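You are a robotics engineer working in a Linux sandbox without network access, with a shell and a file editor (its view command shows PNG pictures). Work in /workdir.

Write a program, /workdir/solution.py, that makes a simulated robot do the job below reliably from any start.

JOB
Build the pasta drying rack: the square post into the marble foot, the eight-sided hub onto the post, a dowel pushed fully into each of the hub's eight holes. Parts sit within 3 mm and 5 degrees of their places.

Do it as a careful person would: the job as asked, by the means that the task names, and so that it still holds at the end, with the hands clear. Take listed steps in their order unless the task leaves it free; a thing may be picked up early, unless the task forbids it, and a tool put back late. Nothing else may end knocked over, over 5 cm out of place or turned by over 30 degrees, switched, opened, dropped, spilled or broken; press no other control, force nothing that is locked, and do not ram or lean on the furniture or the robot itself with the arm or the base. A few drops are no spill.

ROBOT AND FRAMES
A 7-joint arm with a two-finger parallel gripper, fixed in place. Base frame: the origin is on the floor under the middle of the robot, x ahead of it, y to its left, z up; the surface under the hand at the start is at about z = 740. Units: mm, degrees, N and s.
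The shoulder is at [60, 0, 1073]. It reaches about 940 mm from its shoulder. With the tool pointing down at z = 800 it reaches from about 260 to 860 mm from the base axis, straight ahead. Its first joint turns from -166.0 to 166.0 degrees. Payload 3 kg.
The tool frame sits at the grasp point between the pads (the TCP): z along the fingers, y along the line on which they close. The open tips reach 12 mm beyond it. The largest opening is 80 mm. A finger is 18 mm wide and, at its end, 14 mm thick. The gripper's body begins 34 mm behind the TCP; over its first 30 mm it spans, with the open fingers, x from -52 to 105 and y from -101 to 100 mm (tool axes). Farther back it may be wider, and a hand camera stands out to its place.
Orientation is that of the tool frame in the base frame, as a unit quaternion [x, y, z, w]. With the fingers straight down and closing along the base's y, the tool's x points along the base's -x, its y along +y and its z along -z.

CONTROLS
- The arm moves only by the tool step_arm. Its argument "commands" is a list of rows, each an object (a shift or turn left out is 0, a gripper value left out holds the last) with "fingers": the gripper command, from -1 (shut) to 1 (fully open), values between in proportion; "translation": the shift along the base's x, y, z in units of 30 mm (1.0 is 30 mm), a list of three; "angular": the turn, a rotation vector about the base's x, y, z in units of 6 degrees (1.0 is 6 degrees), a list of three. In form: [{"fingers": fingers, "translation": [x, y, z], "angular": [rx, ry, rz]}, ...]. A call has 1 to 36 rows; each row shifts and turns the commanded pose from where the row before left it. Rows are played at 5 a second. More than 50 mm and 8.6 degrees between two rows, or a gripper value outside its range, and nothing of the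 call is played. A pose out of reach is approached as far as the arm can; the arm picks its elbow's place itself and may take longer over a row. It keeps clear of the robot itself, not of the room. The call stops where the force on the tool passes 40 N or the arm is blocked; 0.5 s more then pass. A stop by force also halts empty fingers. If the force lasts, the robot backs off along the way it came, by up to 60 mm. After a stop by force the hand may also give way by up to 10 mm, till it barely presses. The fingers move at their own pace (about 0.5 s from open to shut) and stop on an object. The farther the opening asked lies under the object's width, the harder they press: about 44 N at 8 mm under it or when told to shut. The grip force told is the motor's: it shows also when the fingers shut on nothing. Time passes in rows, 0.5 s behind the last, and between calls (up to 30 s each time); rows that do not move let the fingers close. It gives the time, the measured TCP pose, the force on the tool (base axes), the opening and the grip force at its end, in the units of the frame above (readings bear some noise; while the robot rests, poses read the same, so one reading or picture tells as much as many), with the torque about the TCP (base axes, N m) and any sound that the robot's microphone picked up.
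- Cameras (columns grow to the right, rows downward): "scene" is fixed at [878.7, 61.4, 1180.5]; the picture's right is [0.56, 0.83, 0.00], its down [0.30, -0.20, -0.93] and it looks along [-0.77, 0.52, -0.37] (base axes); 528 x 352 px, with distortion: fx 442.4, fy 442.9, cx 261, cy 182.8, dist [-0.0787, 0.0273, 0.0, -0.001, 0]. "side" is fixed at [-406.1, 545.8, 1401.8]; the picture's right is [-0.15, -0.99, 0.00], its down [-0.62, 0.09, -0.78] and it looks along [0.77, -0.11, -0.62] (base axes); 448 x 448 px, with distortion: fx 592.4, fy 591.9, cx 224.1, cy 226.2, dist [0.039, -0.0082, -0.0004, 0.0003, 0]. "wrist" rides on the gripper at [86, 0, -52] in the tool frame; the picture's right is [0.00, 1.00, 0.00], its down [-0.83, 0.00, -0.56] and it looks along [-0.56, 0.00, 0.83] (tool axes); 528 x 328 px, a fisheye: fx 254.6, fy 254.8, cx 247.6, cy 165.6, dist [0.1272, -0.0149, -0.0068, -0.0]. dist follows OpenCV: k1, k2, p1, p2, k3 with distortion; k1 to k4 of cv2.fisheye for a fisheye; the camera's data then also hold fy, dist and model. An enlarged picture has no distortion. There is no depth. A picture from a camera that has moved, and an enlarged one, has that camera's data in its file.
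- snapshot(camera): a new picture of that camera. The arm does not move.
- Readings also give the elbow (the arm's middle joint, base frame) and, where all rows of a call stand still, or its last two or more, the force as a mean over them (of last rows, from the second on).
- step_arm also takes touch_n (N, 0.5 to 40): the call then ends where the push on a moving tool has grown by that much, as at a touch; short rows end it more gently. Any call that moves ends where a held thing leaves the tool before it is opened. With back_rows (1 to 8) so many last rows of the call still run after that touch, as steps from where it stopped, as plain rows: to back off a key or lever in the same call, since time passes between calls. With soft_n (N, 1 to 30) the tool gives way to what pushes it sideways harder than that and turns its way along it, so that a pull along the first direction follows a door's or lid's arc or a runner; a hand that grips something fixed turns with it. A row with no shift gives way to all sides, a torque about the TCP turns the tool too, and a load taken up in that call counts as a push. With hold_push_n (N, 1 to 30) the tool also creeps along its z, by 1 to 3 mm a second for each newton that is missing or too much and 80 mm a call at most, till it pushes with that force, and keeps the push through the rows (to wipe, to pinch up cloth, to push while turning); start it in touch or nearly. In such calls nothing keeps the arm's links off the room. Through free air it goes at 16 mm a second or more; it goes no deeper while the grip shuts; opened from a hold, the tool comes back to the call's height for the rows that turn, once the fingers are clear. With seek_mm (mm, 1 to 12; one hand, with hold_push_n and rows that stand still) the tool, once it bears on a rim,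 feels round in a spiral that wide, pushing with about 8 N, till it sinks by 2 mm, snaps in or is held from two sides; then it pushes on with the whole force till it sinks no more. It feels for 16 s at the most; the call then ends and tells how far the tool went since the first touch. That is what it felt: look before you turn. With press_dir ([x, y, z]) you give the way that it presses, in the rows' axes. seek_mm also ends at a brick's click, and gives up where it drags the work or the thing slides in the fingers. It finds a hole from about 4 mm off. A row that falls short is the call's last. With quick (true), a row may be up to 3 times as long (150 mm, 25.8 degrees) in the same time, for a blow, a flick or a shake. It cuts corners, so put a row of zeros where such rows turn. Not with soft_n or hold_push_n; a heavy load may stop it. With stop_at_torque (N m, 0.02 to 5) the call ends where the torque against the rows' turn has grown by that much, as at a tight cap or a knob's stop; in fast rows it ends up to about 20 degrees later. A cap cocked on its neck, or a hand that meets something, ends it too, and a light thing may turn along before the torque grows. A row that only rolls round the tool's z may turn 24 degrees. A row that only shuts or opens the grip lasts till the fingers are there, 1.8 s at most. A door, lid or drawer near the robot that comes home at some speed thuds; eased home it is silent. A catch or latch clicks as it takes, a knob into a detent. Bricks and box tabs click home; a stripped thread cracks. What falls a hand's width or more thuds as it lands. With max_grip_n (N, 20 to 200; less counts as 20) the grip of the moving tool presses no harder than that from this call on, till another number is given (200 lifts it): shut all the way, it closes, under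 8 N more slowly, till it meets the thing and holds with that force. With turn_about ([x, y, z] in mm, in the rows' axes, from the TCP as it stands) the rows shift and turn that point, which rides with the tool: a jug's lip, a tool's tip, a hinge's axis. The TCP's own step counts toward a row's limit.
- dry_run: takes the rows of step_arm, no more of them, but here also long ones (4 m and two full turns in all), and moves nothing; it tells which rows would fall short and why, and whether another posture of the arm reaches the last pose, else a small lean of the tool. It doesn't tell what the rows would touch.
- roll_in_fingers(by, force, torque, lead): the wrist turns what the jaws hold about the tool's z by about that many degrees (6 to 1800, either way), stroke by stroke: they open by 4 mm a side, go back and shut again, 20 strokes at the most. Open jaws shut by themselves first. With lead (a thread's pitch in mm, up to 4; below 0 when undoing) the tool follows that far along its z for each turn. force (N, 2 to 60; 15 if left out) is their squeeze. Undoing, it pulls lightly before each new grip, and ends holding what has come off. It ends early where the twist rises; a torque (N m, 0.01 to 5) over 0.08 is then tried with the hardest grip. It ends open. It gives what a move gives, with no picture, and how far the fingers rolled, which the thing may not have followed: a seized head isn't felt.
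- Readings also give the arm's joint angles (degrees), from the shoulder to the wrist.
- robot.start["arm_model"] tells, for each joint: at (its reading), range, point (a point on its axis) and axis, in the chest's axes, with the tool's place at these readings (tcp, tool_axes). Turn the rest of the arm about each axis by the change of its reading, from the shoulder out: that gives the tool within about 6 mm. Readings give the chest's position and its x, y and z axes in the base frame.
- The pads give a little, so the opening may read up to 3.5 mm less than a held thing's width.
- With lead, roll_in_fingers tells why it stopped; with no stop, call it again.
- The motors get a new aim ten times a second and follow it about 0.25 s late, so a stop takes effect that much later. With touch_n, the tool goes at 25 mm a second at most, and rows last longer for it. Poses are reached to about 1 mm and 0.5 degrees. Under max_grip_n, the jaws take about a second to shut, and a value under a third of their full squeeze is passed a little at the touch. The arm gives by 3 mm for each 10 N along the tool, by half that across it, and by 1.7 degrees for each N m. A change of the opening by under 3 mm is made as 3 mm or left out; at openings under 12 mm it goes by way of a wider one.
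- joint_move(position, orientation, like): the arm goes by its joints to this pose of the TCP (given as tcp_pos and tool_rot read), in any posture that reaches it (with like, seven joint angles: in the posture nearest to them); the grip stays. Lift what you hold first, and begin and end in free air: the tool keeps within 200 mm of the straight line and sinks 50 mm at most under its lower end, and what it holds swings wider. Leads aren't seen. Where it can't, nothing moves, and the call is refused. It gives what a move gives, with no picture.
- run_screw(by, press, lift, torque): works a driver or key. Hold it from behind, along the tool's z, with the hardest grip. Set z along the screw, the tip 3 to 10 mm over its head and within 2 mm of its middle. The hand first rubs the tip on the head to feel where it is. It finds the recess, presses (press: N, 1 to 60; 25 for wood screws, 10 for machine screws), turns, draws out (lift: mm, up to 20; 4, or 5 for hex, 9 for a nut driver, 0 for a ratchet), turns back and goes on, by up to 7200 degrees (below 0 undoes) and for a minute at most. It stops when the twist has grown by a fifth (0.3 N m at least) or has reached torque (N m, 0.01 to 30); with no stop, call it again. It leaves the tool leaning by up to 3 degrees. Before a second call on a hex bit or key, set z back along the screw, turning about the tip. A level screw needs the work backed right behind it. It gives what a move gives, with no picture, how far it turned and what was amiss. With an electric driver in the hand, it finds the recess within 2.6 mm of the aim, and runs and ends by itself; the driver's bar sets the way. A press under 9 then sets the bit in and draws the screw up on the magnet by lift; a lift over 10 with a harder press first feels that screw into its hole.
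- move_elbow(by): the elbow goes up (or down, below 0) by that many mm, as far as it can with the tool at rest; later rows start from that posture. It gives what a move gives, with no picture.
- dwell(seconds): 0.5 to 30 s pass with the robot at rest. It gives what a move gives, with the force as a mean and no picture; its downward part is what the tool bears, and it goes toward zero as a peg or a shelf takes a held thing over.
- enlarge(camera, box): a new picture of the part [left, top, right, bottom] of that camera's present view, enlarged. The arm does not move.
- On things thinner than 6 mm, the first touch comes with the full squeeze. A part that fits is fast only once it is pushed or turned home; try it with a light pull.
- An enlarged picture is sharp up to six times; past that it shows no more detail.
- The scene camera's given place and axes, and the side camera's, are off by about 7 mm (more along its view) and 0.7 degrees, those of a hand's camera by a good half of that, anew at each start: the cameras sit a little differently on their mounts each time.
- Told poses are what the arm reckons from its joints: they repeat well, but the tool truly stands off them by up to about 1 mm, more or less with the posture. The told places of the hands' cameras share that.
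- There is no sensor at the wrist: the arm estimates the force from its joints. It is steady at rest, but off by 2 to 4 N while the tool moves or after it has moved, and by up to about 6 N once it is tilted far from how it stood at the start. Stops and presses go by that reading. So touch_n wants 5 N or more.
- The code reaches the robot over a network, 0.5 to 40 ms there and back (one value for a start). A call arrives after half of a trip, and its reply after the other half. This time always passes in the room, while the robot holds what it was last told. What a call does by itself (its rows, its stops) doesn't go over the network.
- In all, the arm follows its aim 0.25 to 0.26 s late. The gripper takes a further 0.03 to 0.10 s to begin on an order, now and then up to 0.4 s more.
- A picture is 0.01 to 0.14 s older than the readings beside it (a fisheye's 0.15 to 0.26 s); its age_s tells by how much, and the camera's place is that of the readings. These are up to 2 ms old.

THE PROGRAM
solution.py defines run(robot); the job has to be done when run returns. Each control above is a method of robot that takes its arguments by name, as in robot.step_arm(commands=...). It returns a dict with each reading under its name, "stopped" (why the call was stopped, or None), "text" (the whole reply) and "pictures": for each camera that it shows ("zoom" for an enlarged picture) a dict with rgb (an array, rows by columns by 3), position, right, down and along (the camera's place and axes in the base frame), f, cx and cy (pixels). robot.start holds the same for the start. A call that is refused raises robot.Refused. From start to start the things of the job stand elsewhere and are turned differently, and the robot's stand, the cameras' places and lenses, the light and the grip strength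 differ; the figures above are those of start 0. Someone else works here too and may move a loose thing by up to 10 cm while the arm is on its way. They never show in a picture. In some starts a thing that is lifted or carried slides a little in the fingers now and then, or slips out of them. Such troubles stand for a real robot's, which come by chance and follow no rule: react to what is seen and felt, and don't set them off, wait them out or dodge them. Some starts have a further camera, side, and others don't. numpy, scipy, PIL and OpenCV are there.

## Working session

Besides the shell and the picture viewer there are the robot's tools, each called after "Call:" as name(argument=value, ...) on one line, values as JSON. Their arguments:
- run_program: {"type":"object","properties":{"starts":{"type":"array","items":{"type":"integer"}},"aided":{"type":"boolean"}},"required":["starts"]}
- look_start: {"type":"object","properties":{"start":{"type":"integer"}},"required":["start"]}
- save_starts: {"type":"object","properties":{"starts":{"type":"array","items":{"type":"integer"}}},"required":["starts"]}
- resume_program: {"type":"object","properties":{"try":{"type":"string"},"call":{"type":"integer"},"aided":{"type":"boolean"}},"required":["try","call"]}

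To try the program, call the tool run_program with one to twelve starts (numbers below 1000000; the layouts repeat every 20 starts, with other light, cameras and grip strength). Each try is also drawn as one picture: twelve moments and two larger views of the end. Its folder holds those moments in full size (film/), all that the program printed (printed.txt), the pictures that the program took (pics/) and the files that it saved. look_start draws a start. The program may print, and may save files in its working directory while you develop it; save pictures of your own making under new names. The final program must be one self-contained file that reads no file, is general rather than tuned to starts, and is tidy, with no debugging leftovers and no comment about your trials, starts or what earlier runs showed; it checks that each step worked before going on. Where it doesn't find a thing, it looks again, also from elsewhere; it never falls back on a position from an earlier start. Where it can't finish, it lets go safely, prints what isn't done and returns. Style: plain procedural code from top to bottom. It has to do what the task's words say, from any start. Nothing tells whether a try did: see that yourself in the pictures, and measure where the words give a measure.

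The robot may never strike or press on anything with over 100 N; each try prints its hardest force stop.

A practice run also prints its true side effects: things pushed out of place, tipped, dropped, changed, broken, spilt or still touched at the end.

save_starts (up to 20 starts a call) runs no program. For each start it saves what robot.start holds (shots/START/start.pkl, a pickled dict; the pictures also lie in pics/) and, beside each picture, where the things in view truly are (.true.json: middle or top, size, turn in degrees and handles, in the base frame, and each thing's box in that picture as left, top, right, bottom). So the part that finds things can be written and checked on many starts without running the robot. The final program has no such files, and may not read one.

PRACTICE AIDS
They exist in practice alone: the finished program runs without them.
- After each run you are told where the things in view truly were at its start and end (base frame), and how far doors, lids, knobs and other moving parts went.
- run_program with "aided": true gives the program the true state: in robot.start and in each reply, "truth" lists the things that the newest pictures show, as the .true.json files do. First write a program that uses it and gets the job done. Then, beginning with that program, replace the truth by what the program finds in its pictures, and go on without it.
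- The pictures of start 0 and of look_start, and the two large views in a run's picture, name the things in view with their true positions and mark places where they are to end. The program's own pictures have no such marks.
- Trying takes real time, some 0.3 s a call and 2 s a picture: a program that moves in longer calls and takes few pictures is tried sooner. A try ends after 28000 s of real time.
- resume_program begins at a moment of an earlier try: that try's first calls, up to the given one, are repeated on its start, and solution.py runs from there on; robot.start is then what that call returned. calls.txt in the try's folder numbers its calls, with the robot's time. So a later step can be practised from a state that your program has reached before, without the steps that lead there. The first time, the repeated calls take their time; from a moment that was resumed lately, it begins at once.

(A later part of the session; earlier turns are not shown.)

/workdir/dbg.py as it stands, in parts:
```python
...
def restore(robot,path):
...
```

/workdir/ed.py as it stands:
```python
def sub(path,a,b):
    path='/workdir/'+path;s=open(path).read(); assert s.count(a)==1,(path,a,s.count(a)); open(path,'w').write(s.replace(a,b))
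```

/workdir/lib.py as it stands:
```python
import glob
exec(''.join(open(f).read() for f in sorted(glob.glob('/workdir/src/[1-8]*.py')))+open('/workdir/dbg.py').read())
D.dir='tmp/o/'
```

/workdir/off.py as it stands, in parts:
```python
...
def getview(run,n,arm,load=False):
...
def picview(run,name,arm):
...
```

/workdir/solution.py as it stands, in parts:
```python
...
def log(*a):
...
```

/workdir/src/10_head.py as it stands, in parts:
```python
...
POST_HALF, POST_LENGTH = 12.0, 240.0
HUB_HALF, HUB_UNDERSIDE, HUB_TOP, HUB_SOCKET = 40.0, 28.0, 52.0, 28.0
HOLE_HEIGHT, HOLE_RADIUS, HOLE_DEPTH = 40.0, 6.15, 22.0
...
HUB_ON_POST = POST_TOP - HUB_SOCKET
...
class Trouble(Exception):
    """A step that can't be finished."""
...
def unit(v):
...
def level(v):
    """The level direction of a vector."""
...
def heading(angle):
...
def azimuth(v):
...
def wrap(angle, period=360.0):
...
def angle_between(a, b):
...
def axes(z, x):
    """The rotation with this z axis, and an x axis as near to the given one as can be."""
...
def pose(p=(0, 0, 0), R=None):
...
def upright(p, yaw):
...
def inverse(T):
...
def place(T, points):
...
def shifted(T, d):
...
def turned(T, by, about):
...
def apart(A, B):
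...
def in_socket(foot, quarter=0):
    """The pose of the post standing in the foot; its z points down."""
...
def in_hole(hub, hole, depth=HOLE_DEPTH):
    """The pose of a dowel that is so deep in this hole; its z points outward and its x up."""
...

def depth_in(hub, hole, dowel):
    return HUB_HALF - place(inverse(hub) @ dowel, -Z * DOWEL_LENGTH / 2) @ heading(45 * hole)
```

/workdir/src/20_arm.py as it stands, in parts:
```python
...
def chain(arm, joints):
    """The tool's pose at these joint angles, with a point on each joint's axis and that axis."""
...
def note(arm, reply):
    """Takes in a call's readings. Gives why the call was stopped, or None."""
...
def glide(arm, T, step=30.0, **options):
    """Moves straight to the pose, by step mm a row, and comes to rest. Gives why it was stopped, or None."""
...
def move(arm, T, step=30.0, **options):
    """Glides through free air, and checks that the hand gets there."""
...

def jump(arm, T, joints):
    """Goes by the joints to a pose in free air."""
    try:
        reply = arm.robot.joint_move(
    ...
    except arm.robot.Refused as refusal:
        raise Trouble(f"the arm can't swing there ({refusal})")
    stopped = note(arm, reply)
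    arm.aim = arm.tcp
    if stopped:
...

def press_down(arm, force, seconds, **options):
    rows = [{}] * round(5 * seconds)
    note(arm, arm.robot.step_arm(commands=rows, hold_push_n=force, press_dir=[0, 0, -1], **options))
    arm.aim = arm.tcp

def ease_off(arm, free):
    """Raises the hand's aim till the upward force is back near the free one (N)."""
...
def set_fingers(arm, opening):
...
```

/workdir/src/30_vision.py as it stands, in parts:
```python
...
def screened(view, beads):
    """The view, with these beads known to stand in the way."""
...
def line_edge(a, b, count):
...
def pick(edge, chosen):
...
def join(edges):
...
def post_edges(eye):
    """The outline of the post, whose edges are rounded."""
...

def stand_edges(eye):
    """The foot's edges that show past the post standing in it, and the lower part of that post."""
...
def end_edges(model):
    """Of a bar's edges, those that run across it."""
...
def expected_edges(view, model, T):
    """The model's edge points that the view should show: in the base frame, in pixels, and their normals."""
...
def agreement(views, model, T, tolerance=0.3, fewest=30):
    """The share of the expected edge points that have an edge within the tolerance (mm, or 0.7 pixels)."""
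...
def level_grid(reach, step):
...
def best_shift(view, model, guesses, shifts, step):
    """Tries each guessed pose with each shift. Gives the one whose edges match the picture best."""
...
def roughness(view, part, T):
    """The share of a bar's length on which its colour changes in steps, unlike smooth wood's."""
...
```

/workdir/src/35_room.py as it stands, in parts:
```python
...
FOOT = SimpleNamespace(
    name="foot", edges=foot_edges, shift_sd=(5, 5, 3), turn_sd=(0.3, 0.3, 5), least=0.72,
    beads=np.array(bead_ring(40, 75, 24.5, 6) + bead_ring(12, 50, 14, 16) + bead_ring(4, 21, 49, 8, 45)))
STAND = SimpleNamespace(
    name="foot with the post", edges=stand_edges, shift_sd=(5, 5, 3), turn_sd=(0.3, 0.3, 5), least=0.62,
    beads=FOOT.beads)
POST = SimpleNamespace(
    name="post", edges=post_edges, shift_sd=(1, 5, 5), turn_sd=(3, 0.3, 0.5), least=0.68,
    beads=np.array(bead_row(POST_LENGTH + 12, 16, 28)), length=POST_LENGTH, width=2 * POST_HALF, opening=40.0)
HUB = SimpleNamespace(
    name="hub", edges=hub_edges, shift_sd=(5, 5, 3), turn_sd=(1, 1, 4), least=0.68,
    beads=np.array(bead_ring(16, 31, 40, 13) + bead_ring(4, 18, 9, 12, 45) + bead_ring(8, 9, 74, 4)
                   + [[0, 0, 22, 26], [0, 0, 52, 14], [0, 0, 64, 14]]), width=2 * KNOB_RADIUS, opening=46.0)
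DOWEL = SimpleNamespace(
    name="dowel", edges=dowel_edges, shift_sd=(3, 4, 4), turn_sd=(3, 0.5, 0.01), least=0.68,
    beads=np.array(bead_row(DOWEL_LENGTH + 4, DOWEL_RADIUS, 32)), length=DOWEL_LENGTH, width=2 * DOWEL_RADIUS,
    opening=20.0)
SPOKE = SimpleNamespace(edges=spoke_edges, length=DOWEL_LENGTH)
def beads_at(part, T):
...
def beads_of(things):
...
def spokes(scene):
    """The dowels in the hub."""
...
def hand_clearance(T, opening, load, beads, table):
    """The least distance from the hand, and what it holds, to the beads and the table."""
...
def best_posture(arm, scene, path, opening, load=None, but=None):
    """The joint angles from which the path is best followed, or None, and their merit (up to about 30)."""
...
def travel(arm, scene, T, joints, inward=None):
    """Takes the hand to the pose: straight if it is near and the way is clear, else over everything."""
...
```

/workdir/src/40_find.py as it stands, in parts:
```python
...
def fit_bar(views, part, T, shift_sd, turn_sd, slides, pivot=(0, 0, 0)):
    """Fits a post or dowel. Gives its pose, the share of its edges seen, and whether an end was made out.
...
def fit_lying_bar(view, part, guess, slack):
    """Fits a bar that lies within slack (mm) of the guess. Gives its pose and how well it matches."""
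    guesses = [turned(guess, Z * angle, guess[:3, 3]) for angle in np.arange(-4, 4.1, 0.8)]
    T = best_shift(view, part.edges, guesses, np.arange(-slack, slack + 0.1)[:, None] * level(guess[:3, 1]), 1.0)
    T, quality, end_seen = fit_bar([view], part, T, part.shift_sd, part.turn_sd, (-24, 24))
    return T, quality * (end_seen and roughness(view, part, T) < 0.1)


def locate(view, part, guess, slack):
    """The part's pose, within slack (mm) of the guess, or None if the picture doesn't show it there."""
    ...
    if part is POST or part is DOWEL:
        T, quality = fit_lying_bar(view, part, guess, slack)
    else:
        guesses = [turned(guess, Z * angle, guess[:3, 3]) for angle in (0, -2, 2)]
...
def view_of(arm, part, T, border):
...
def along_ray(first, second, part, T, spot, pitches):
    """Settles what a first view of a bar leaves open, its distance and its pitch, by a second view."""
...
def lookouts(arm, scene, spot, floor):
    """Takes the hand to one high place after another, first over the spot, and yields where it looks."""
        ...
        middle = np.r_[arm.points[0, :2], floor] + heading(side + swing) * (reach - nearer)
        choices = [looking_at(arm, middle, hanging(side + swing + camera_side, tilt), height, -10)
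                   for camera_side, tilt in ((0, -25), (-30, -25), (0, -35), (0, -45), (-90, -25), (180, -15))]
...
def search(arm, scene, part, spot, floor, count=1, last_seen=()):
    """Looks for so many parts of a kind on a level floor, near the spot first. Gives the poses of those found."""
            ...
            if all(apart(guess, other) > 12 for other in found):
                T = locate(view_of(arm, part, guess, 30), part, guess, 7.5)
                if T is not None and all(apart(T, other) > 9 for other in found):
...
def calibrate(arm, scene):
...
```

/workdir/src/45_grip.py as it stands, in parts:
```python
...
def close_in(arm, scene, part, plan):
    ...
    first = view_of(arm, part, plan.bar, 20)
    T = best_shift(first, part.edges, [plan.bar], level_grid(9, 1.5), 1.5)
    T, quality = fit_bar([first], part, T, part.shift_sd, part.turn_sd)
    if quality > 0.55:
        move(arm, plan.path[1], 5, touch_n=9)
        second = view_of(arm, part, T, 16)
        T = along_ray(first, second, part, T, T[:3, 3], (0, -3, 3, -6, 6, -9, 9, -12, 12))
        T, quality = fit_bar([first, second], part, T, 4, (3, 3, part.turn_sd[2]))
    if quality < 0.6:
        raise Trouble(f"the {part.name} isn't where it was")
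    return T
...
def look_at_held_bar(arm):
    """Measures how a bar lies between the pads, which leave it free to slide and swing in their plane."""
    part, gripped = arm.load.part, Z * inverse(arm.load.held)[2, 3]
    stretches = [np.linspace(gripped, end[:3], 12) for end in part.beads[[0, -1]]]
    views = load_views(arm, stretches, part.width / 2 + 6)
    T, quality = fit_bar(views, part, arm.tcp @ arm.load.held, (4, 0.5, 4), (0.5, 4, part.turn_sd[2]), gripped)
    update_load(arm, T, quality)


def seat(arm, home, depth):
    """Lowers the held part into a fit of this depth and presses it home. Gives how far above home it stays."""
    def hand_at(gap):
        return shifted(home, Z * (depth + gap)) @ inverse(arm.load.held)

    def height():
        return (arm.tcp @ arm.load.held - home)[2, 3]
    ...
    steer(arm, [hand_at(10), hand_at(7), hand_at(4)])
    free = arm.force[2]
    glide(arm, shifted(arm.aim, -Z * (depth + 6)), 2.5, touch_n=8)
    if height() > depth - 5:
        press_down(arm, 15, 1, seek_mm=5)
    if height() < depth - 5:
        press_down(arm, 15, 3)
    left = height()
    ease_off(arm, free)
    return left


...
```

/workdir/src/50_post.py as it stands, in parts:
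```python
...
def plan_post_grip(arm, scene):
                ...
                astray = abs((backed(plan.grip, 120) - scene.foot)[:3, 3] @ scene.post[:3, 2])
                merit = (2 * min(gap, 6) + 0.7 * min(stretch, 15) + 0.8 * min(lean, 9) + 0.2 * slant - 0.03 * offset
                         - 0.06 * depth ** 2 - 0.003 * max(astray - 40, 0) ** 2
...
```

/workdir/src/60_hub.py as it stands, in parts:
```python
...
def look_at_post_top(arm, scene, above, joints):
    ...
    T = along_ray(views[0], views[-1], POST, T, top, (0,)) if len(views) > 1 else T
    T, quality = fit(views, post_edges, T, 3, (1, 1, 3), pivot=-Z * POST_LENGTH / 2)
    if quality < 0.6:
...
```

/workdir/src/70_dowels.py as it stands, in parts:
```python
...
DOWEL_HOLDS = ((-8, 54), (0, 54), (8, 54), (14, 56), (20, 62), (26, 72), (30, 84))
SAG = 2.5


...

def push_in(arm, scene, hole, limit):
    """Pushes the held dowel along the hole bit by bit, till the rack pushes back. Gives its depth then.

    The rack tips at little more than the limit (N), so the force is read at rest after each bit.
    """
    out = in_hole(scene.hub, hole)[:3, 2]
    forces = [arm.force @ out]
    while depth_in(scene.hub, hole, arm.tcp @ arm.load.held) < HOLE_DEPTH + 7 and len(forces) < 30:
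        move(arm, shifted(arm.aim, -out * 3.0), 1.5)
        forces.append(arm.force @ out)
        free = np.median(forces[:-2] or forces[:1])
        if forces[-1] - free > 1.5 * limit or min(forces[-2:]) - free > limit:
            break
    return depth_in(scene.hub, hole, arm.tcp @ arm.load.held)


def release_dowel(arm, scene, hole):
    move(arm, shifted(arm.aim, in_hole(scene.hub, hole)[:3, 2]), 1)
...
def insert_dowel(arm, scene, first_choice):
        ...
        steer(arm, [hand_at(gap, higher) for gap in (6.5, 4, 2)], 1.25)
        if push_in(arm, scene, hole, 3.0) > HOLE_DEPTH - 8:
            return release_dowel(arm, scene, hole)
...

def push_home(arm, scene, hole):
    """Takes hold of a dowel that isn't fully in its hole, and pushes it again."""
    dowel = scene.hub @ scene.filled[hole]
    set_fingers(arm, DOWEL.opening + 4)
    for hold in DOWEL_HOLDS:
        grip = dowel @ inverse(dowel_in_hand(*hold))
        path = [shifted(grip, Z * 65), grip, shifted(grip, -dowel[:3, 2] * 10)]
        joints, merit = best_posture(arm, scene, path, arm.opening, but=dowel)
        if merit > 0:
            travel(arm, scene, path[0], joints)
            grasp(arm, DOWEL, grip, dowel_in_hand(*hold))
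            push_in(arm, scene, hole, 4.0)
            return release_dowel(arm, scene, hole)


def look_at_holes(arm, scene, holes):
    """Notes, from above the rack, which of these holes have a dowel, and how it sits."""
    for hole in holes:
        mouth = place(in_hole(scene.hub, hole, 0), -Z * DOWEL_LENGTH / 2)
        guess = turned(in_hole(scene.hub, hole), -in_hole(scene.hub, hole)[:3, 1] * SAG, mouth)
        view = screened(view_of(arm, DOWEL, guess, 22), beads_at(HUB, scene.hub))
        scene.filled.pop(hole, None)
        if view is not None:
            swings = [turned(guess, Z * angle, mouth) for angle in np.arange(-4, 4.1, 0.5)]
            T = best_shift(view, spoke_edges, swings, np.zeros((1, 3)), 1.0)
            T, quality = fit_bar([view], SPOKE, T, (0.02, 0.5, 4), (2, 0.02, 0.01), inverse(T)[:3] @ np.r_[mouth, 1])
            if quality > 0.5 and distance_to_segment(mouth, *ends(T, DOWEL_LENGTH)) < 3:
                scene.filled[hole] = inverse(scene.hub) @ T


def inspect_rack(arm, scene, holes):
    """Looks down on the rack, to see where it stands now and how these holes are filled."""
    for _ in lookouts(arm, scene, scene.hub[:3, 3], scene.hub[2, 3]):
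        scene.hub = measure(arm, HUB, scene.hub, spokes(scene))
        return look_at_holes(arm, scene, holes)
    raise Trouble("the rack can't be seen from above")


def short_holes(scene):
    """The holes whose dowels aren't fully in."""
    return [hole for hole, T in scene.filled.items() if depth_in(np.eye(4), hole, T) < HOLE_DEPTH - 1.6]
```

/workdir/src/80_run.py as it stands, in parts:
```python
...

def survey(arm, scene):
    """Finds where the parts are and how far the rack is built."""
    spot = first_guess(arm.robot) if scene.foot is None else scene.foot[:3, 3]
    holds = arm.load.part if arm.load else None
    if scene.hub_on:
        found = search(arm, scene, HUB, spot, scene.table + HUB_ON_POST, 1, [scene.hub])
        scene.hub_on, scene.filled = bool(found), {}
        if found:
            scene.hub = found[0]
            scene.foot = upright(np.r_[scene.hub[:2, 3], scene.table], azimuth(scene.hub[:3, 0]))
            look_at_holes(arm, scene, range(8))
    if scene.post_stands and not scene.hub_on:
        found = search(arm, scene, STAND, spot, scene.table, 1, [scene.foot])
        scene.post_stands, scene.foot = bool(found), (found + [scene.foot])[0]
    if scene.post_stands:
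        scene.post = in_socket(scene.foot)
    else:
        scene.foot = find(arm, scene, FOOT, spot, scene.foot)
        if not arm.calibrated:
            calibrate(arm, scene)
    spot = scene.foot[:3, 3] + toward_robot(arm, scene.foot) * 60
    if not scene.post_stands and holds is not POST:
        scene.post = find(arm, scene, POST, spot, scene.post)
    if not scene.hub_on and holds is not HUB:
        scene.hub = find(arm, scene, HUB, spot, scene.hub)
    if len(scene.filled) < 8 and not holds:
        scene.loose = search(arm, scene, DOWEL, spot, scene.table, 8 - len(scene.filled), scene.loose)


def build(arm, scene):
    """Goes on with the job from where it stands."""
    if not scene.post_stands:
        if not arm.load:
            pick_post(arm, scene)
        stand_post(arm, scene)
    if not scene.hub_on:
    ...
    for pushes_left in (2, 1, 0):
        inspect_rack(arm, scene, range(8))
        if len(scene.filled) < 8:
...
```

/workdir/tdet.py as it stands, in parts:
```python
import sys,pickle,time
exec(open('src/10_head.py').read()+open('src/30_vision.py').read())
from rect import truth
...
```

```bash
cd /workdir && python3 - <<'E'
from ed import sub
# --- arm
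sub('src/20_arm.py','''def jump(arm, T, joints):
    """Goes by the joints to a pose in free air."""
''','''def jump(arm, T, joints, halvings=2):
    """Goes by the joints to a pose in free air; if that is refused, by way of the posture halfway there."""
''')
sub('src/20_arm.py','''        raise Trouble(f"the arm can't swing there ({refusal})")
''','''        if not halvings:
            raise Trouble(f"the arm can't swing there ({refusal})")
        halfway = (arm.joints + joints) / 2
        via = chain(arm, halfway)[0]
        jump(arm, shifted(via, Z * max(T[2, 3] - via[2, 3], 0)), halfway, halvings - 1)
        return jump(arm, T, joints, halvings - 1)
''')
sub('src/20_arm.py','''def press_down(arm, force, seconds, **options):
    rows = [{}] * round(5 * seconds)
    note(arm, arm.robot.step_arm(commands=rows, hold_push_n=force, press_dir=[0, 0, -1], **options))
''','''def press_down(arm, force, seconds):
    note(arm, arm.robot.step_arm(commands=[{}] * (5 * seconds), hold_push_n=force, press_dir=[0, 0, -1]))
''')
# --- vision
sub('src/30_vision.py','''def stand_edges(eye):''','''def lying_post_edges(eye):
    """The post with its x up. Its side lies in shadow, so the top face's edge shows better than the lower one."""
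    edge = post_edges(eye)
    lower = (edge[0][:, 0] < 0) & (abs(edge[1][:, 2]) > 0.5)
    if not lower.any():
        return edge
    upper = edge[0][lower] * [-1, 1, 1], edge[1][lower]
    return join([upper, pick(edge, ~lower | (abs(eye[1]) > 0.3 * eye[0]) & (np.arange(len(lower)) % 2 == 0))])


def stand_edges(eye):''')
sub('src/35_room.py','''name="post", edges=post_edges, shift_sd=(1, 5, 5), turn_sd=(3, 0.3, 0.5), least=0.68,''','''name="post", edges=lying_post_edges, shift_sd=(2, 5, 5), turn_sd=(3, 0.3, 0.5), least=0.62,''')
# --- find
sub('src/40_find.py','''    T, quality, end_seen = fit_bar([view], part, T, part.shift_sd, part.turn_sd, (-24, 24))
    return T, quality * (end_seen and roughness(view, part, T) < 0.1)
''','''    T, quality, end_seen = fit_bar([view], part, T, part.shift_sd, part.turn_sd, (-24, 24))
    return T, quality * (roughness(view, part, T) < 0.1), end_seen
''')
sub('src/40_find.py','''"""Fits a bar that lies within slack (mm) of the guess. Gives its pose and how well it matches."""''','''"""Like fit_bar, for a bar that lies within slack (mm) of the guess. Only smooth wood counts."""''')
sub('src/40_find.py','''        T, quality = fit_lying_bar(view, part, guess, slack)
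''','''        T, quality, end_seen = fit_lying_bar(view, part, guess, slack)
        quality *= end_seen
''')
sub('src/40_find.py','height, -10)','height, 10)')
sub('src/40_find.py','part, guess, 7.5)','part, guess, 9)')
# --- grip
sub('src/45_grip.py','''    T = best_shift(first, part.edges, [plan.bar], level_grid(9, 1.5), 1.5)
    T, quality = fit_bar([first], part, T, part.shift_sd, part.turn_sd)
    if quality > 0.55:
''','''    T, quality, end_seen = fit_lying_bar(first, part, plan.bar, 14)
    if quality > 0.5:
''')
sub('src/45_grip.py','''        T, quality = fit_bar([first, second], part, T, 4, (3, 3, part.turn_sd[2]))
    if quality < 0.6:
''','''        T, quality, end_seen = fit_bar([first, second], part, T, 4, (3, 3, part.turn_sd[2]), (-24, 24))
    if quality < part.least or not end_seen:
''')
sub('src/45_grip.py','''    part, gripped = arm.load.part, Z * inverse(arm.load.held)[2, 3]
    stretches = [np.linspace(gripped, end[:3], 12) for end in part.beads[[0, -1]]]
    views = load_views(arm, stretches, part.width / 2 + 6)
    T, quality = fit_bar(views, part, arm.tcp @ arm.load.held, (4, 0.5, 4), (0.5, 4, part.turn_sd[2]), gripped)
    update_load(arm, T, quality)
''','''    part = arm.load.part
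    for _ in range(3):
        before, gripped = arm.tcp @ arm.load.held, Z * inverse(arm.load.held)[2, 3]
        views = load_views(arm, [np.linspace(gripped, end[:3], 12) for end in part.beads[[0, -1]]], part.width / 2 + 6)
        T, quality, _ = fit_bar(views, part, before, (4, 0.5, 4), (0.5, 4, part.turn_sd[2]), (-15, 15), gripped)
        update_load(arm, T, quality)
        if angle_between(before[:3, 2], T[:3, 2]) < 2.5:
            break
''')
sub('src/45_grip.py','''    """Lowers the held part into a fit of this depth and presses it home. Gives how far above home it stays."""
''','''    """Lowers the held part into a fit of this depth and presses it home. Gives how far above home it stays.

    If the part meets the rim, it is lifted and tried a little to the side.
    """
''')
sub('src/45_grip.py','''    free = arm.force[2]
    glide(arm, shifted(arm.aim, -Z * (depth + 6)), 2.5, touch_n=8)
    if height() > depth - 5:
        press_down(arm, 15, 1, seek_mm=5)
    if height() < depth - 5:
        press_down(arm, 15, 3)
    left = height()
    ease_off(arm, free)
    return left
''','''    free, above = arm.force[2], arm.aim
    offsets = level_grid(4, 2)
    for offset in sorted(offsets, key=np.linalg.norm)[:13]:
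        move(arm, shifted(above, home[:3, :3] @ offset), 2)
        glide(arm, shifted(arm.aim, -Z * (depth + 6)), 2.5, touch_n=14)
        if height() < depth - 5:
            press_down(arm, 15, 3)
            left = height()
            ease_off(arm, free)
            return left
        glide(arm, shifted(above, home[:3, :3] @ offset), 3)
    return height()
''')
sub('src/45_grip.py','''    offsets = level_grid(4, 2)
    for offset in sorted(offsets, key''','''    for offset in sorted(level_grid(4, 2), key''')
sub('src/50_post.py','- 0.03 * offset','- 0.07 * offset')
# --- hub
sub('src/60_hub.py',"T, 3, (1, 1, 3), pivot","T, 3, (1, 1, 0.5), pivot")
s=open('src/70_dowels.py').read()
a=s.index('def push_in');b=s.index('def release_dowel')
s=s[:a]+'''def push_in(arm, scene, hole, limit):
    """Pushes the held dowel along the hole bit by bit, till the rack pushes back. Tells whether it is in.

    The rack tips at little more than the limit (N), so the force is read at rest after each bit.
    """
    out, hub = in_hole(scene.hub, hole)[:3, 2], beads_at(HUB, scene.hub)
    forces = [arm.force @ out]
    while len(forces) < 16 and hand_clearance(arm.tcp, arm.opening, None, hub, scene.table) > 0:
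        stopped = glide(arm, shifted(arm.aim, -out * 3.0), 1.5)
        forces.append(arm.force @ out)
        free = np.median(forces[:-2] or forces[:1])
        if stopped or forces[-1] - free > 1.5 * limit or min(forces[-2:]) - free > limit:
            return depth_in(scene.hub, hole, arm.tcp @ arm.load.held) > HOLE_DEPTH - 6
    return False


'''+s[b:]
a=s.index('def push_home');b=s.index('def short_holes')
s=s[:a]+'''def push_home(arm, scene, hole):
    """Takes hold of a dowel that isn't fully in its hole, lines it up and pushes it again."""
    dowel = scene.hub @ scene.filled[hole]
    lined_up = in_hole(scene.hub, hole, depth_in(scene.hub, hole, dowel))
    set_fingers(arm, DOWEL.opening + 4)
    for hold in DOWEL_HOLDS:
        held = dowel_in_hand(*hold, 2.0)
        grip = dowel @ inverse(held)
        path = [shifted(grip, Z * 65), grip, in_hole(scene.hub, hole, HOLE_DEPTH + 5) @ inverse(held)]
        joints, merit = best_posture(arm, scene, path, arm.opening, but=dowel)
        if merit > 0:
            travel(arm, scene, path[0], joints)
            grasp(arm, DOWEL, grip, held)
            glide(arm, turned(arm.aim, unit(np.cross(dowel[:3, 2], lined_up[:3, 2]))
                              * angle_between(dowel[:3, 2], lined_up[:3, 2]), mouth_of(scene.hub, hole)), 2)
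            push_in(arm, scene, hole, 3.5)
            return release_dowel(arm, scene, hole)


def fit_spoke(views, hub, hole):
    """Like fit_bar, for a dowel in this hole. The less of it is in, the more it droops."""
    mouth, home, fits = mouth_of(hub, hole), in_hole(hub, hole), []
    for droop in (2.5, 5, 8, 11):
        swings = [turned(turned(home, -home[:3, 1] * droop, mouth), Z * angle, mouth) for angle in np.arange(-3, 3.1, 0.5)]
        T = best_shift(views[0], spoke_edges, swings, np.zeros((1, 3)), 1.0)
        fits.append(fit_bar(views, SPOKE, T, (1, 1, 3), (1, 1, 0.01), (-2, 20), place(inverse(T), mouth)))
        if fits[-1][1] > 0.8:
            break
    return max(fits, key=lambda result: result[1])


def inspect_rack(arm, scene):
    """Looks down on the rack from two places, and notes which holes have a dowel and how it sits."""
    looks = []
    for _ in lookouts(arm, scene, scene.hub[:3, 3], scene.hub[2, 3]):
        hub = locate(screened(view_of(arm, HUB, scene.hub, 20), beads_of(spokes(scene))), HUB, scene.hub, 12)
        if hub is not None:
            scene.hub = hub
            looks.append([screened(view_of(arm, DOWEL, in_hole(hub, hole), 25), beads_at(HUB, hub)) for hole in range(8)])
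        if len(looks) == 2:
            break
    else:
        raise Trouble("the rack can't be seen from above")
    for hole, views in enumerate(zip(*looks)):
        views = [view for view in views
                 if view is not None and len(expected_edges(view, spoke_edges, in_hole(scene.hub, hole))[0]) > 50]
        if views:
            T, quality, end_seen = fit_spoke(views, scene.hub, hole)
            if quality < 0.4:
                scene.filled.pop(hole, None)
            elif quality > 0.62 and end_seen:
                scene.filled[hole] = inverse(scene.hub) @ T


'''+s[b:]
s=s.replace('< HOLE_DEPTH - 1.6]','< HOLE_DEPTH - 2.0]').replace('SAG = 2.5\n','').replace('push_in(arm, scene, hole, 3.0) > HOLE_DEPTH - 8:','push_in(arm, scene, hole, 3.0):')
open('src/70_dowels.py','w').write(s)
sub('src/10_head.py','''def depth_in(hub''','''def mouth_of(hub, hole):
    return place(hub, Z * HOLE_HEIGHT + heading(45 * hole) * HUB_HALF)


def depth_in(hub''')
s=open('src/80_run.py').read()
a=s.index('def survey');b=s.index('def build')
s=s[:a]+'''def survey(arm, scene):
    """Finds where the parts are and how far the rack is built."""
    spot = first_guess(arm.robot) if scene.foot is None else scene.foot[:3, 3]
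    holds = arm.load.part if arm.load else None
    if scene.hub_on:
        found = search(arm, scene, HUB, spot, scene.table + HUB_ON_POST, 1, [scene.hub])
        if found:
            was = azimuth(scene.hub[:3, 0])
            scene.hub = upright(found[0][:3, 3], was + wrap(azimuth(found[0][:3, 0]) - was, 45))
            scene.foot = upright(np.r_[scene.hub[:2, 3], scene.table], azimuth(scene.hub[:3, 0]))
            inspect_rack(arm, scene)
        else:
            scene.hub, scene.hub_on, scene.filled = find(arm, scene, HUB, spot), False, {}
    if scene.post_stands and not scene.hub_on:
        found = search(arm, scene, STAND, spot, scene.table, 1, [scene.foot])
        if found:
            scene.foot = found[0]
        else:
            scene.post, scene.post_stands = find(arm, scene, POST, spot), False
    if scene.post_stands:
        scene.post = in_socket(scene.foot)
    else:
        scene.foot = find(arm, scene, FOOT, spot, scene.foot)
        if not arm.calibrated:
            calibrate(arm, scene)
    spot = scene.foot[:3, 3]
    if not scene.post_stands and holds is not POST:
        scene.post = find(arm, scene, POST, spot, scene.post)
    if not scene.hub_on and holds is not HUB:
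        scene.hub = find(arm, scene, HUB, spot, scene.hub)
    if len(scene.filled) < 8 and not holds:
        scene.loose = search(arm, scene, DOWEL, spot, scene.table, 8 - len(scene.filled), scene.loose)


'''+s[b:]
s=s.replace('inspect_rack(arm, scene, range(8))','inspect_rack(arm, scene)')
open('src/80_run.py','w').write(s)
E
cat > t12.py <<'E'
from off import *
import time
cases=pickle.load(open('tmp/postcases.pkl','rb'));rng=np.random.default_rng(0)
for run,n,q,v,T in cases:
    ref,q0,e=fit_lying_bar(v,POST,T,8);out=[];t=time.time()
    for k in range(8):
        g=turned(shifted(pose(np.r_[ref[:2,3],752],axes(level(ref[:3,2]),Z)),ref[:3,1]*rng.uniform(-7,7)+level(ref[:3,2])*rng.uniform(-15,15)),Z*rng.uniform(-2.5,2.5),ref[:3,3])
        R,qq,e=fit_lying_bar(v,POST,g,9);out.append('%.2f/%.1f'%(qq*e,apart(R,ref)))
    print(run,n,q,'%.2f'%q0,(ref-T)[:3,3],*out,'%.2fs'%((time.time()-t)/8))
arm,scene=restore(None,'runs/018_start2/state_0063_pick_post.pkl');arm.opening=40
v=picview('018_start2','083_zoom',arm)
T,q,e=fit_lying_bar(v,POST,scene.post,14);print(q,e,(T-scene.post)[:3,3])
import re
for run in ['018_start1','018_start2','018_start3','018_start4']:
    arm,scene=restore(None,sorted(glob.glob(f'runs/{run}/state_*pick_post.pkl'))[0])
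    for l in open(f'runs/{run}/log.txt'):
        m=re.search(r'close_in \[(.*?)\] z\[(.*?)\].* q ([\d.]+) d(\d+) d(\d+) TRUE +(\w+) \[(.*?)\]',l)
        if m:
            part=POST if m[6]=='post' else DOWEL;arm.opening=part.opening
            ref=pose([float(x) for x in m[1].split()],axes(np.array(eval('['+m[2]+']')),Z))
            a,b=getview(run,int(m[4]),arm),getview(run,int(m[5]),arm)
            g=turned(shifted(ref,ref[:3,1]*rng.uniform(-4,4)+level(ref[:3,2])*rng.uniform(-6,6)+Z*rng.uniform(-2,2)),Z*rng.uniform(-1,1),ref[:3,3])
            T,q1,e1=fit_lying_bar(a,part,g,14);r=roughness(a,part,T)
            T=along_ray(a,b,part,T,T[:3,3],(0,-3,3,-6,6,-9,9,-12,12))
            T,q2,e2=fit_bar([a,b],part,T,4,(3,3,part.turn_sd[2]),(-24,24))
            print(run,m[4],m[6],'old q',m[3],'first %.2f %d rough %.2f both %.2f %d'%(q1,e1,r,q2,e2),(inverse(ref)@T)[:3,3].round(1),'ends',[round(agreement([v],end_edges(part.edges),T,.6,10),2) for v in (a,b)])
E
python3 t12.py
```

```text
018_start1 9 0.62 0.86 [  1.16  -1.31 -10.3 ] 0.00/7.2 0.87/4.9 0.86/0.4 0.87/4.9 0.85/0.6 0.00/10.9 0.86/0.3 0.86/4.9 0.08s
018_start1 14 0.96 0.95 [-4.46  5.87 -6.55] 0.92/3.2 0.95/0.2 0.91/3.0 0.95/0.3 0.95/0.3 0.95/0.2 0.95/7.4 0.95/0.2 0.08s
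018_start2 9 0.39 0.87 [ 1.16 -1.57 -7.46] 0.85/2.3 0.00/11.6 0.61/6.3 0.85/2.5 0.85/2.6 0.86/1.8 0.00/13.4 0.85/2.6 0.09s
018_start2 14 0.96 0.55 [0.81 0.08 3.04] 0.70/10.2 0.55/6.7 0.55/9.6 0.58/2.9 0.57/10.3 0.51/6.0 0.70/10.3 0.50/3.5 0.08s
018_start2 31 0.68 0.61 [-0.36  0.08 -1.51] 0.84/8.8 0.88/6.5 0.00/15.2 0.84/9.1 0.00/10.8 0.84/8.6 0.62/0.1 0.84/8.9 0.08s
018_start3 10 0.99 0.61 [ 0.45 -0.8   0.33] 0.88/8.2 0.88/9.7 0.88/9.9 0.88/9.5 0.88/9.6 0.88/9.3 0.88/8.3 0.88/9.4 0.08s
018_start3 28 0.65 0.90 [ 2.02 -0.09 -6.76] 0.90/0.1 0.90/1.1 0.89/0.5 0.90/0.6 0.90/0.9 0.89/0.0 0.90/0.2 0.90/0.4 0.08s
018_start3 33 0.97 0.59 [-0.04 -0.58 -0.03] 0.59/0.0 0.89/7.3 0.90/8.0 0.90/7.3 0.89/7.2 0.89/7.7 0.56/0.7 0.90/7.9 0.08s
018_start4 10 0.97 0.96 [ 0.11 -1.47  0.57] 0.93/6.7 0.93/6.7 0.88/3.4 0.93/6.6 0.87/4.5 0.95/0.3 0.92/6.6 0.93/6.7 0.08s
018_start4 33 0.91 0.89 [ 2.98 -3.65 -1.85] 0.93/2.7 0.92/2.7 0.93/2.7 0.92/2.9 0.93/2.7 0.87/1.6 0.87/1.8 0.93/3.0 0.07s
0.8125 False [-0.54 -0.49  0.32]
018_start1 031 post old q 0.96 first 0.92 1 rough 0.00 both 0.95 1 [-0.4  0.3 -0. ] ends [np.float64(0.96), np.float64(0.67)]
018_start1 046 dowel old q 0.95 first 0.89 1 rough 0.00 both 0.95 1 [-0. -0. -0.] ends [np.float64(0.76), np.float64(1.0)]
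018_start1 052 dowel old q 0.94 first 0.82 1 rough 0.00 both 0.94 1 [ 0. -0.  0.] ends [np.float64(0.96), np.float64(1.0)]
018_start1 058 dowel old q 0.95 first 0.91 1 rough 0.00 both 0.95 1 [0. 0. 0.] ends [np.float64(1.0), np.float64(1.0)]
018_start1 064 dowel old q 0.95 first 0.92 1 rough 0.00 both 0.95 1 [0.1 0.1 0. ] ends [np.float64(0.94), np.float64(1.0)]
018_start1 070 dowel old q 0.95 first 0.92 1 rough 0.00 both 0.96 1 [-0. -0. -0.] ends [np.float64(1.0), np.float64(1.0)]
018_start1 076 dowel old q 0.93 first 0.91 1 rough 0.00 both 0.93 1 [ 0. -0. -0.] ends [np.float64(0.76), np.float64(1.0)]
018_start1 082 dowel old q 0.96 first 0.92 1 rough 0.00 both 0.96 1 [ 0.  0. -0.] ends [np.float64(1.0), np.float64(1.0)]
018_start1 088 dowel old q 0.95 first 0.92 1 rough 0.00 both 0.95 1 [0. 0. 0.] ends [np.float64(1.0), np.float64(1.0)]
018_start2 047 post old q 0.90 first 0.87 0 rough 0.00 both 0.93 1 [ 0.4 -0.4 -1.3] ends [np.float64(0.1), np.float64(0.96)]
018_start2 062 dowel old q 0.96 first 0.92 1 rough 0.00 both 0.96 1 [-0. -0.  0.] ends [np.float64(1.0), np.float64(1.0)]
018_start2 068 dowel old q 0.96 first 0.94 1 rough 0.00 both 0.96 1 [-0. -0.  0.] ends [np.float64(1.0), np.float64(1.0)]
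018_start2 074 dowel old q 0.94 first 0.92 1 rough 0.00 both 0.94 1 [ 0. -0.  0.] ends [np.float64(0.97), np.float64(1.0)]
018_start2 084 dowel old q 0.94 first 0.92 1 rough 0.00 both 0.94 1 [-0.  -0.1  0. ] ends [np.float64(1.0), np.float64(1.0)]
018_start2 090 dowel old q 0.94 first 0.92 1 rough 0.00 both 0.94 1 [-0.  0. -0.] ends [np.float64(1.0), np.float64(1.0)]
018_start2 100 dowel old q 0.96 first 0.93 1 rough 0.00 both 0.96 1 [ 0. -0. -0.] ends [np.float64(1.0), np.float64(1.0)]
018_start2 106 dowel old q 0.97 first 0.95 1 rough 0.00 both 0.97 1 [-0. -0.  0.] ends [np.float64(1.0), np.float64(1.0)]
018_start2 112 dowel old q 1.00 first 1.00 1 rough 0.00 both 1.00 1 [-0. -0.  0.] ends [np.float64(1.0), np.float64(1.0)]
018_start3 025 post old q 0.99 first 0.93 1 rough 0.00 both 0.94 1 [ 0.6 -0.6 -0.1] ends [np.float64(0.92), 0.0]
018_start3 050 post old q 0.87 first 0.83 1 rough 0.00 both 0.76 1 [-0.5  0.4  0. ] ends [np.float64(0.75), np.float64(0.47)]
018_start3 065 dowel old q 0.95 first 0.92 1 rough 0.00 both 0.95 1 [ 0.  0. -0.] ends [np.float64(0.94), np.float64(1.0)]
018_start3 071 dowel old q 0.95 first 0.94 1 rough 0.00 both 0.95 1 [-0. -0. -0.] ends [np.float64(1.0), np.float64(1.0)]
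018_start3 077 dowel old q 0.94 first 0.91 1 rough 0.00 both 0.94 1 [ 0. -0. -0.] ends [np.float64(0.88), np.float64(1.0)]
018_start3 083 dowel old q 0.95 first 0.91 1 rough 0.00 both 0.95 1 [-0.   0.   0.1] ends [np.float64(0.88), np.float64(1.0)]
018_start3 089 dowel old q 0.96 first 0.92 1 rough 0.00 both 0.97 1 [ 0. -0.  0.] ends [np.float64(1.0), np.float64(1.0)]
018_start3 095 dowel old q 0.95 first 0.91 1 rough 0.00 both 0.95 1 [-0.  -0.  -0.1] ends [np.float64(1.0), np.float64(1.0)]
018_start3 101 dowel old q 0.97 first 0.94 1 rough 0.00 both 0.96 1 [0.  0.  0.1] ends [np.float64(1.0), np.float64(1.0)]
018_start3 107 dowel old q 0.95 first 0.94 1 rough 0.00 both 0.95 1 [-0. -0. -0.] ends [np.float64(1.0), np.float64(1.0)]
018_start3 140 rest old q 0.76 first 0.00 1 rough 0.42 both 0.77 1 [ 0.  0. -0.] ends [np.float64(0.88), np.float64(0.18)]
018_start3 142 rest old q 0.72 first 0.64 0 rough 0.05 both 0.61 1 [-3.5 12.  -2. ] ends [np.float64(0.06), np.float64(0.6)]
018_start3 144 rest old q 0.75 first 0.51 0 rough 0.06 both 0.60 0 [-2.9 12.1 -0.8] ends [np.float64(0.0), np.float64(0.4)]
018_start3 227 rest old q 0.71 first 0.00 1 rough 0.48 both 0.73 1 [0.1 0.1 4.5] ends [np.float64(0.53), np.float64(0.29)]
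018_start4 025 post old q 0.97 first 1.00 1 rough 0.00 both 0.83 1 [ 0.  -0.1 -0.1] ends [np.float64(0.92), np.float64(1.0)]
018_start4 051 post old q 0.94 first 1.00 1 rough 0.01 both 0.95 1 [ 0.2 -0.1  0.1] ends [np.float64(0.97), np.float64(0.69)]
018_start4 066 dowel old q 0.96 first 0.94 1 rough 0.00 both 0.96 1 [ 0.  0. -0.] ends [np.float64(1.0), np.float64(1.0)]
018_start4 072 dowel old q 0.96 first 0.93 1 rough 0.00 both 0.95 1 [0. 0. 0.] ends [np.float64(1.0), np.float64(1.0)]
018_start4 078 dowel old q 0.96 first 0.94 1 rough 0.00 both 0.96 1 [ 0. -0.  0.] ends [np.float64(1.0), np.float64(1.0)]
018_start4 084 dowel old q 0.94 first 0.90 1 rough 0.00 both 0.94 1 [ 0.  -0.1 -0. ] ends [np.float64(0.88), np.float64(1.0)]
018_start4 090 dowel old q 0.96 first 0.94 1 rough 0.00 both 0.96 1 [-0.  0.  0.] ends [np.float64(1.0), np.float64(1.0)]
018_start4 096 dowel old q 0.96 first 0.94 1 rough 0.00 both 0.96 1 [ 0.  0. -0.] ends [np.float64(1.0), np.float64(1.0)]
018_start4 102 dowel old q 0.95 first 0.94 1 rough 0.00 both 0.96 1 [ 0.  0. -0.] ends [np.float64(1.0), np.float64(1.0)]
018_start4 108 dowel old q 0.95 first 0.92 1 rough 0.00 both 0.95 1 [0. 0. 0.] ends [np.float64(1.0), np.float64(1.0)]
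```

```bash
cd /workdir && python3 - <<'E'
from off import *
cases=pickle.load(open('tmp/postcases.pkl','rb'))
def mk(x,y):
    def m(eye):
        edge=post_edges(eye);lower=(edge[0][:,0]<0)&(abs(edge[1][:,2])>.5)
        if not lower.any(): return edge
        c=np.array([x,y*np.sign(eye[1]),0])
        return join([line_edge(c-Z*118,c+Z*118,80),pick(edge,~lower)])
    return m
for run,n,q,v,T in cases:
    POST.shift_sd=(.05,5,5)
    if n in(28,33) and run[-1]=='3': T[2,3]=754
    out=[]
    for y in (12,11.6,11.2,10.8,10.4):
        POST.edges=mk(11.6,y);R,qq,e=fit_lying_bar(v,POST,T,8);out.append('%.2f'%qq)
    print(run,n,place(inverse(R),v.camera[:3,3]).round(),*out)
E
```

```text
018_start1 9 [453. -26.  49.] 0.54 0.88 0.88 0.85 0.51
018_start1 14 [ 453.   -7. -201.] 0.93 0.93 0.93 0.93 0.93
018_start2 9 [465. -42.  58.] 0.56 0.97 0.97 0.88 0.58
018_start2 14 [ 466.   38. -176.] 0.57 0.94 0.94 0.95 0.57
018_start2 31 [465. -46.  59.] 0.59 0.95 0.97 0.83 0.59
018_start3 10 [456. -64. 117.] 0.71 0.98 0.99 0.83 0.61
018_start3 28 [455. -97. 126.] 0.89 0.92 0.93 0.76 0.52
018_start3 33 [ 454.  -58. -113.] 0.56 0.92 0.95 0.94 0.56
018_start4 10 [457. -21. 189.] 0.93 0.91 0.63 0.59 0.58
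018_start4 33 [457. -10. 189.] 0.88 0.88 0.88 0.88 0.88
```

```bash
cd /workdir && python3 - <<'E'
from ed import sub
sub('src/30_vision.py','''    upper = edge[0][lower] * [-1, 1, 1], edge[1][lower]
    return join([upper, pick(edge, ~lower | (abs(eye[1]) > 0.3 * eye[0]) & (np.arange(len(lower)) % 2 == 0))])
''','''    upper, half = np.array([1, np.sign(eye[1]), 0]) * (POST_HALF - 0.5), Z * (POST_LENGTH / 2 - 2)
    kept = (abs(eye[1]) > 0.3 * eye[0]) & (np.arange(len(lower)) % 2 == 0)
    return join([line_edge(upper - half, upper + half, 80), pick(edge, ~lower | kept)])
''')
sub('src/35_room.py','shift_sd=(2, 5, 5)','shift_sd=(1, 5, 5)')
sub('src/35_room.py','turn_sd=(3, 0.5, 0.01), least=0.68','turn_sd=(3, 0.5, 0.01), least=0.72')
E
python3 t12.py | grep -v dowel | cut -c1-150; cat > t13.py <<'E'
from off import *
import re
rng=np.random.default_rng(0)
for run in ['018_start1','018_start3','018_start4']:
    arm,scene=restore(None,sorted(glob.glob(f'runs/{run}/state_*pick_post.pkl'))[0]);arm.opening=80
    for l in open(f'runs/{run}/log.txt'):
        m=re.search(r'locate dowel \[(.*?)\] z\[(.*?)\].* q ([\d.]+) d(\d+) TRUE +(\w+) \[(.*?)\]',l)
        if m:
            ref=pose([float(x) for x in m[1].split()],axes(np.array(eval('['+m[2]+']')),Z));v=getview(run,int(m[4]),arm)
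            g=turned(shifted(ref,ref[:3,1]*rng.uniform(-4,4)+level(ref[:3,2])*rng.uniform(-12,12)),Z*rng.uniform(-2,2),ref[:3,3])
            T,q,e=fit_lying_bar(v,DOWEL,g,9)
            print(run,m[4],m[5],'old',m[3],'new %.2f %d rough %.2f'%(q,e,roughness(v,DOWEL,T)),(inverse(ref)@T)[:3,3].round(1))
E
python3 t13.py
```

```text
018_start1 9 0.62 0.93 [-1.8   0.69 -1.24] 0.93/0.1 0.93/0.0 0.93/0.0 0.93/0.1 0.93/0.0 0.93/0.0 0.93/0.0 0.93/0.0 0.07s
018_start1 14 0.96 0.91 [-1.84  2.87 -1.54] 0.89/0.9 0.91/0.2 0.91/0.1 0.92/1.6 0.90/0.2 0.95/1.3 0.92/1.4 0.91/1.2 0.07s
018_start2 9 0.39 0.97 [-1.07 -0.37 -1.14] 0.97/0.0 0.97/0.0 0.96/0.1 0.96/0.1 0.97/0.1 0.96/0.1 0.97/0.0 0.97/0.1 0.08s
018_start2 14 0.96 0.96 [-0.95  1.28 -0.65] 0.94/0.2 0.88/1.7 0.94/0.6 0.89/1.2 0.90/0.6 0.93/0.1 0.94/0.1 0.93/0.2 0.08s
018_start2 31 0.68 0.98 [-0.7  -0.19 -1.04] 0.98/0.1 0.98/0.0 0.98/0.1 0.98/0.1 0.99/0.1 0.98/0.1 0.98/0.1 0.98/0.1 0.08s
018_start3 10 0.99 0.99 [ 0.49 -0.79  0.07] 0.99/0.2 0.99/0.1 0.99/0.1 0.99/0.1 0.99/0.1 0.99/0.1 0.98/0.1 0.98/0.1 0.08s
018_start3 28 0.65 0.92 [ 1.01 -1.3  -0.19] 0.92/0.1 0.92/0.8 0.92/0.1 0.92/0.3 0.92/0.2 0.92/0.0 0.92/0.1 0.92/0.2 0.07s
018_start3 33 0.97 0.96 [-0.07 -0.61  0.05] 0.97/0.0 0.97/0.1 0.97/0.1 0.97/0.0 0.97/0.1 0.97/0.1 0.97/0.0 0.97/0.1 0.07s
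018_start4 10 0.97 0.95 [-0.21 -1.42  1.69] 0.94/0.1 0.94/0.0 0.94/0.2 0.83/2.4 0.84/2.4 0.94/0.4 0.94/0.2 0.94/0.0 0.07s
018_start4 33 0.91 0.89 [ 2.74 -3.55 -0.18] 0.93/4.4 0.93/4.4 0.92/4.3 0.93/4.2 0.93/4.4 0.93/4.3 0.92/4.1 0.93/4.4 0.07s
0.8735632183908046 False [-1.34 -1.21  1.48]
018_start1 031 post old q 0.96 first 0.93 1 rough 0.00 both 0.98 1 [-0.1  0.1 -0. ] ends [np.float64(0.96), np.float64(0.97)]
018_start2 047 post old q 0.90 first 0.83 0 rough 0.00 both 0.92 1 [ 0.2 -0.2 -0.5] ends [np.float64(0.1), np.float64(1.0)]
018_start3 025 post old q 0.99 first 0.95 1 rough 0.00 both 0.97 1 [ 0.3 -0.3 -0.5] ends [np.float64(0.75), 0.0]
018_start3 050 post old q 0.87 first 0.63 1 rough 0.00 both 0.85 1 [ 0.  -0.3 -0. ] ends [np.float64(0.62), np.float64(0.46)]
018_start3 140 rest old q 0.76 first 0.00 1 rough 0.42 both 0.77 1 [ 0.  0. -0.] ends [np.float64(0.88), np.float64(0.18)]
018_start3 142 rest old q 0.72 first 0.64 0 rough 0.05 both 0.61 1 [-3.5 12.  -2. ] ends [np.float64(0.06), np.float64(0.6)]
018_start3 144 rest old q 0.75 first 0.51 0 rough 0.06 both 0.60 0 [-2.9 12.1 -0.8] ends [np.float64(0.0), np.float64(0.4)]
018_start3 227 rest old q 0.71 first 0.00 1 rough 0.48 both 0.73 1 [0.1 0.1 4.5] ends [np.float64(0.53), np.float64(0.29)]
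018_start4 025 post old q 0.97 first 1.00 1 rough 0.00 both 0.97 1 [-0.1  0.1 -0.1] ends [np.float64(0.97), np.float64(1.0)]
018_start4 051 post old q 0.94 first 0.98 1 rough 0.01 both 0.95 1 [ 0.1 -0.1  0. ] ends [np.float64(0.97), np.float64(0.67)]
018_start1 016 dowel old 0.91 new 0.91 1 rough 0.00 [-1.1 -0.1 -0.5]
018_start1 017 dowel old 0.92 new 0.92 1 rough 0.00 [-0.8 -0.2 -0.4]
018_start1 018 dowel old 0.83 new 0.85 1 rough 0.00 [-0.6 -0.1 -0.3]
018_start1 019 dowel old 0.75 new 0.87 1 rough 0.00 [-1.3 -0.5  2.2]
018_start1 020 dowel old 0.85 new 0.88 1 rough 0.00 [-1.4 -0.4 -0.7]
018_start1 024 dowel old 0.94 new 0.93 1 rough 0.00 [-2.2 -1.1 -0.8]
018_start1 025 dowel old 0.93 new 0.93 1 rough 0.00 [-0. -0.  0.]
018_start1 030 dowel old 0.94 new 0.94 1 rough 0.00 [-0. -0. -0.]
018_start3 012 dowel old 0.92 new 0.92 1 rough 0.00 [-0.2 -0.  -0.1]
018_start3 013 dowel old 0.88 new 0.88 1 rough 0.00 [-2.6 -1.4 -1.1]
018_start3 014 dowel old 0.87 new 0.87 1 rough 0.00 [-1.2 -0.7 -0.6]
018_start3 015 dowel old 0.92 new 0.92 1 rough 0.00 [-0.1 -0.  -0. ]
018_start3 016 dowel old 0.92 new 0.92 1 rough 0.00 [-0.2 -0.2 -0. ]
018_start3 020 dowel old 0.89 new 0.82 1 rough 0.00 [1.6 0.3 0.7]
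018_start3 022 dowel old 0.86 new 0.86 1 rough 0.00 [-3.2 -1.6  0.3]
018_start3 024 dowel old 0.77 new 0.80 1 rough 0.00 [-3.3 -1.4  0.4]
018_start3 036 dowel old 0.91 new 0.92 1 rough 0.00 [-1.2 -0.6 -0.4]
018_start3 037 dowel old 0.90 new 0.90 1 rough 0.00 [0.2 0.  0.1]
018_start3 038 dowel old 0.91 new 0.92 1 rough 0.00 [-1.5 -0.2 -0.9]
018_start3 039 dowel old 0.90 new 0.92 1 rough 0.00 [-3.8 -0.8 -1.6]
018_start3 040 dowel old 0.87 new 0.83 1 rough 0.00 [-4.2 -2.2 -4.5]
018_start3 041 dowel old 0.90 new 0.89 1 rough 0.00 [-4.  -1.4 -4.9]
018_start3 043 dowel old 0.86 new 0.93 1 rough 0.00 [-0.4 -0.1  2.9]
018_start3 049 dowel old 0.91 new 0.52 1 rough 0.00 [2.  1.2 1.8]
018_start3 139 rest old 0.78 new 0.00 1 rough 0.49 [-1.5  0.   3.8]
018_start3 186 rest old 0.70 new 0.00 1 rough 0.42 [ 3.7  0.1 -2.4]
018_start3 205 rest old 0.74 new 0.00 1 rough 0.41 [-3.8  0.7 -2.3]
018_start3 226 rest old 0.68 new 0.00 1 rough 0.43 [ 0.8 -0.   0.1]
018_start3 247 rest old 0.68 new 0.00 1 rough 0.37 [-6.1  1.2 -6.4]
018_start3 266 rest old 0.78 new 0.00 1 rough 0.39 [-7.4  1.5 -6.9]
018_start3 285 rest old 0.81 new 0.00 1 rough 0.41 [-6.2  1.3 -2.8]
018_start4 012 dowel old 0.90 new 0.91 1 rough 0.00 [-0.1 -0.  -0. ]
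018_start4 013 dowel old 0.92 new 0.92 1 rough 0.00 [-0.9 -0.2 -0.6]
018_start4 014 dowel old 0.93 new 0.94 1 rough 0.00 [-2.2 -0.5 -1.3]
018_start4 015 dowel old 0.89 new 0.87 1 rough 0.00 [0.7 0.4 0.5]
018_start4 017 dowel old 0.91 new 0.91 1 rough 0.00 [-3.4 -1.8 -1.7]
018_start4 021 dowel old 0.92 new 0.92 1 rough 0.00 [-2.6 -1.2 -1.4]
018_start4 022 dowel old 0.82 new 0.82 1 rough 0.00 [-0.3 -0.1  0. ]
018_start4 024 dowel old 0.78 new 0.84 1 rough 0.00 [-3.2 -1.3  0. ]
018_start4 035 dowel old 0.91 new 0.91 1 rough 0.00 [0.1 0.1 0.1]
018_start4 036 dowel old 0.92 new 0.92 1 rough 0.00 [-2.8 -0.4 -1.7]
018_start4 037 dowel old 0.91 new 0.94 1 rough 0.00 [-2.2 -0.4 -1.4]
018_start4 039 dowel old 0.91 new 0.93 1 rough 0.00 [-4.4 -1.4 -2.1]
018_start4 047 dowel old 0.88 new 0.00 0 rough 0.03 [ 0.  -9.7  2. ]
018_start4 048 dowel old 0.86 new 0.00 1 rough 0.10 [0.9 0.3 1.3]
018_start4 049 dowel old 0.87 new 0.75 1 rough 0.01 [-2.2 -1.7  0. ]
018_start4 050 dowel old 0.87 new 0.68 1 rough 0.04 [-1.7 -1.1 -0. ]
```

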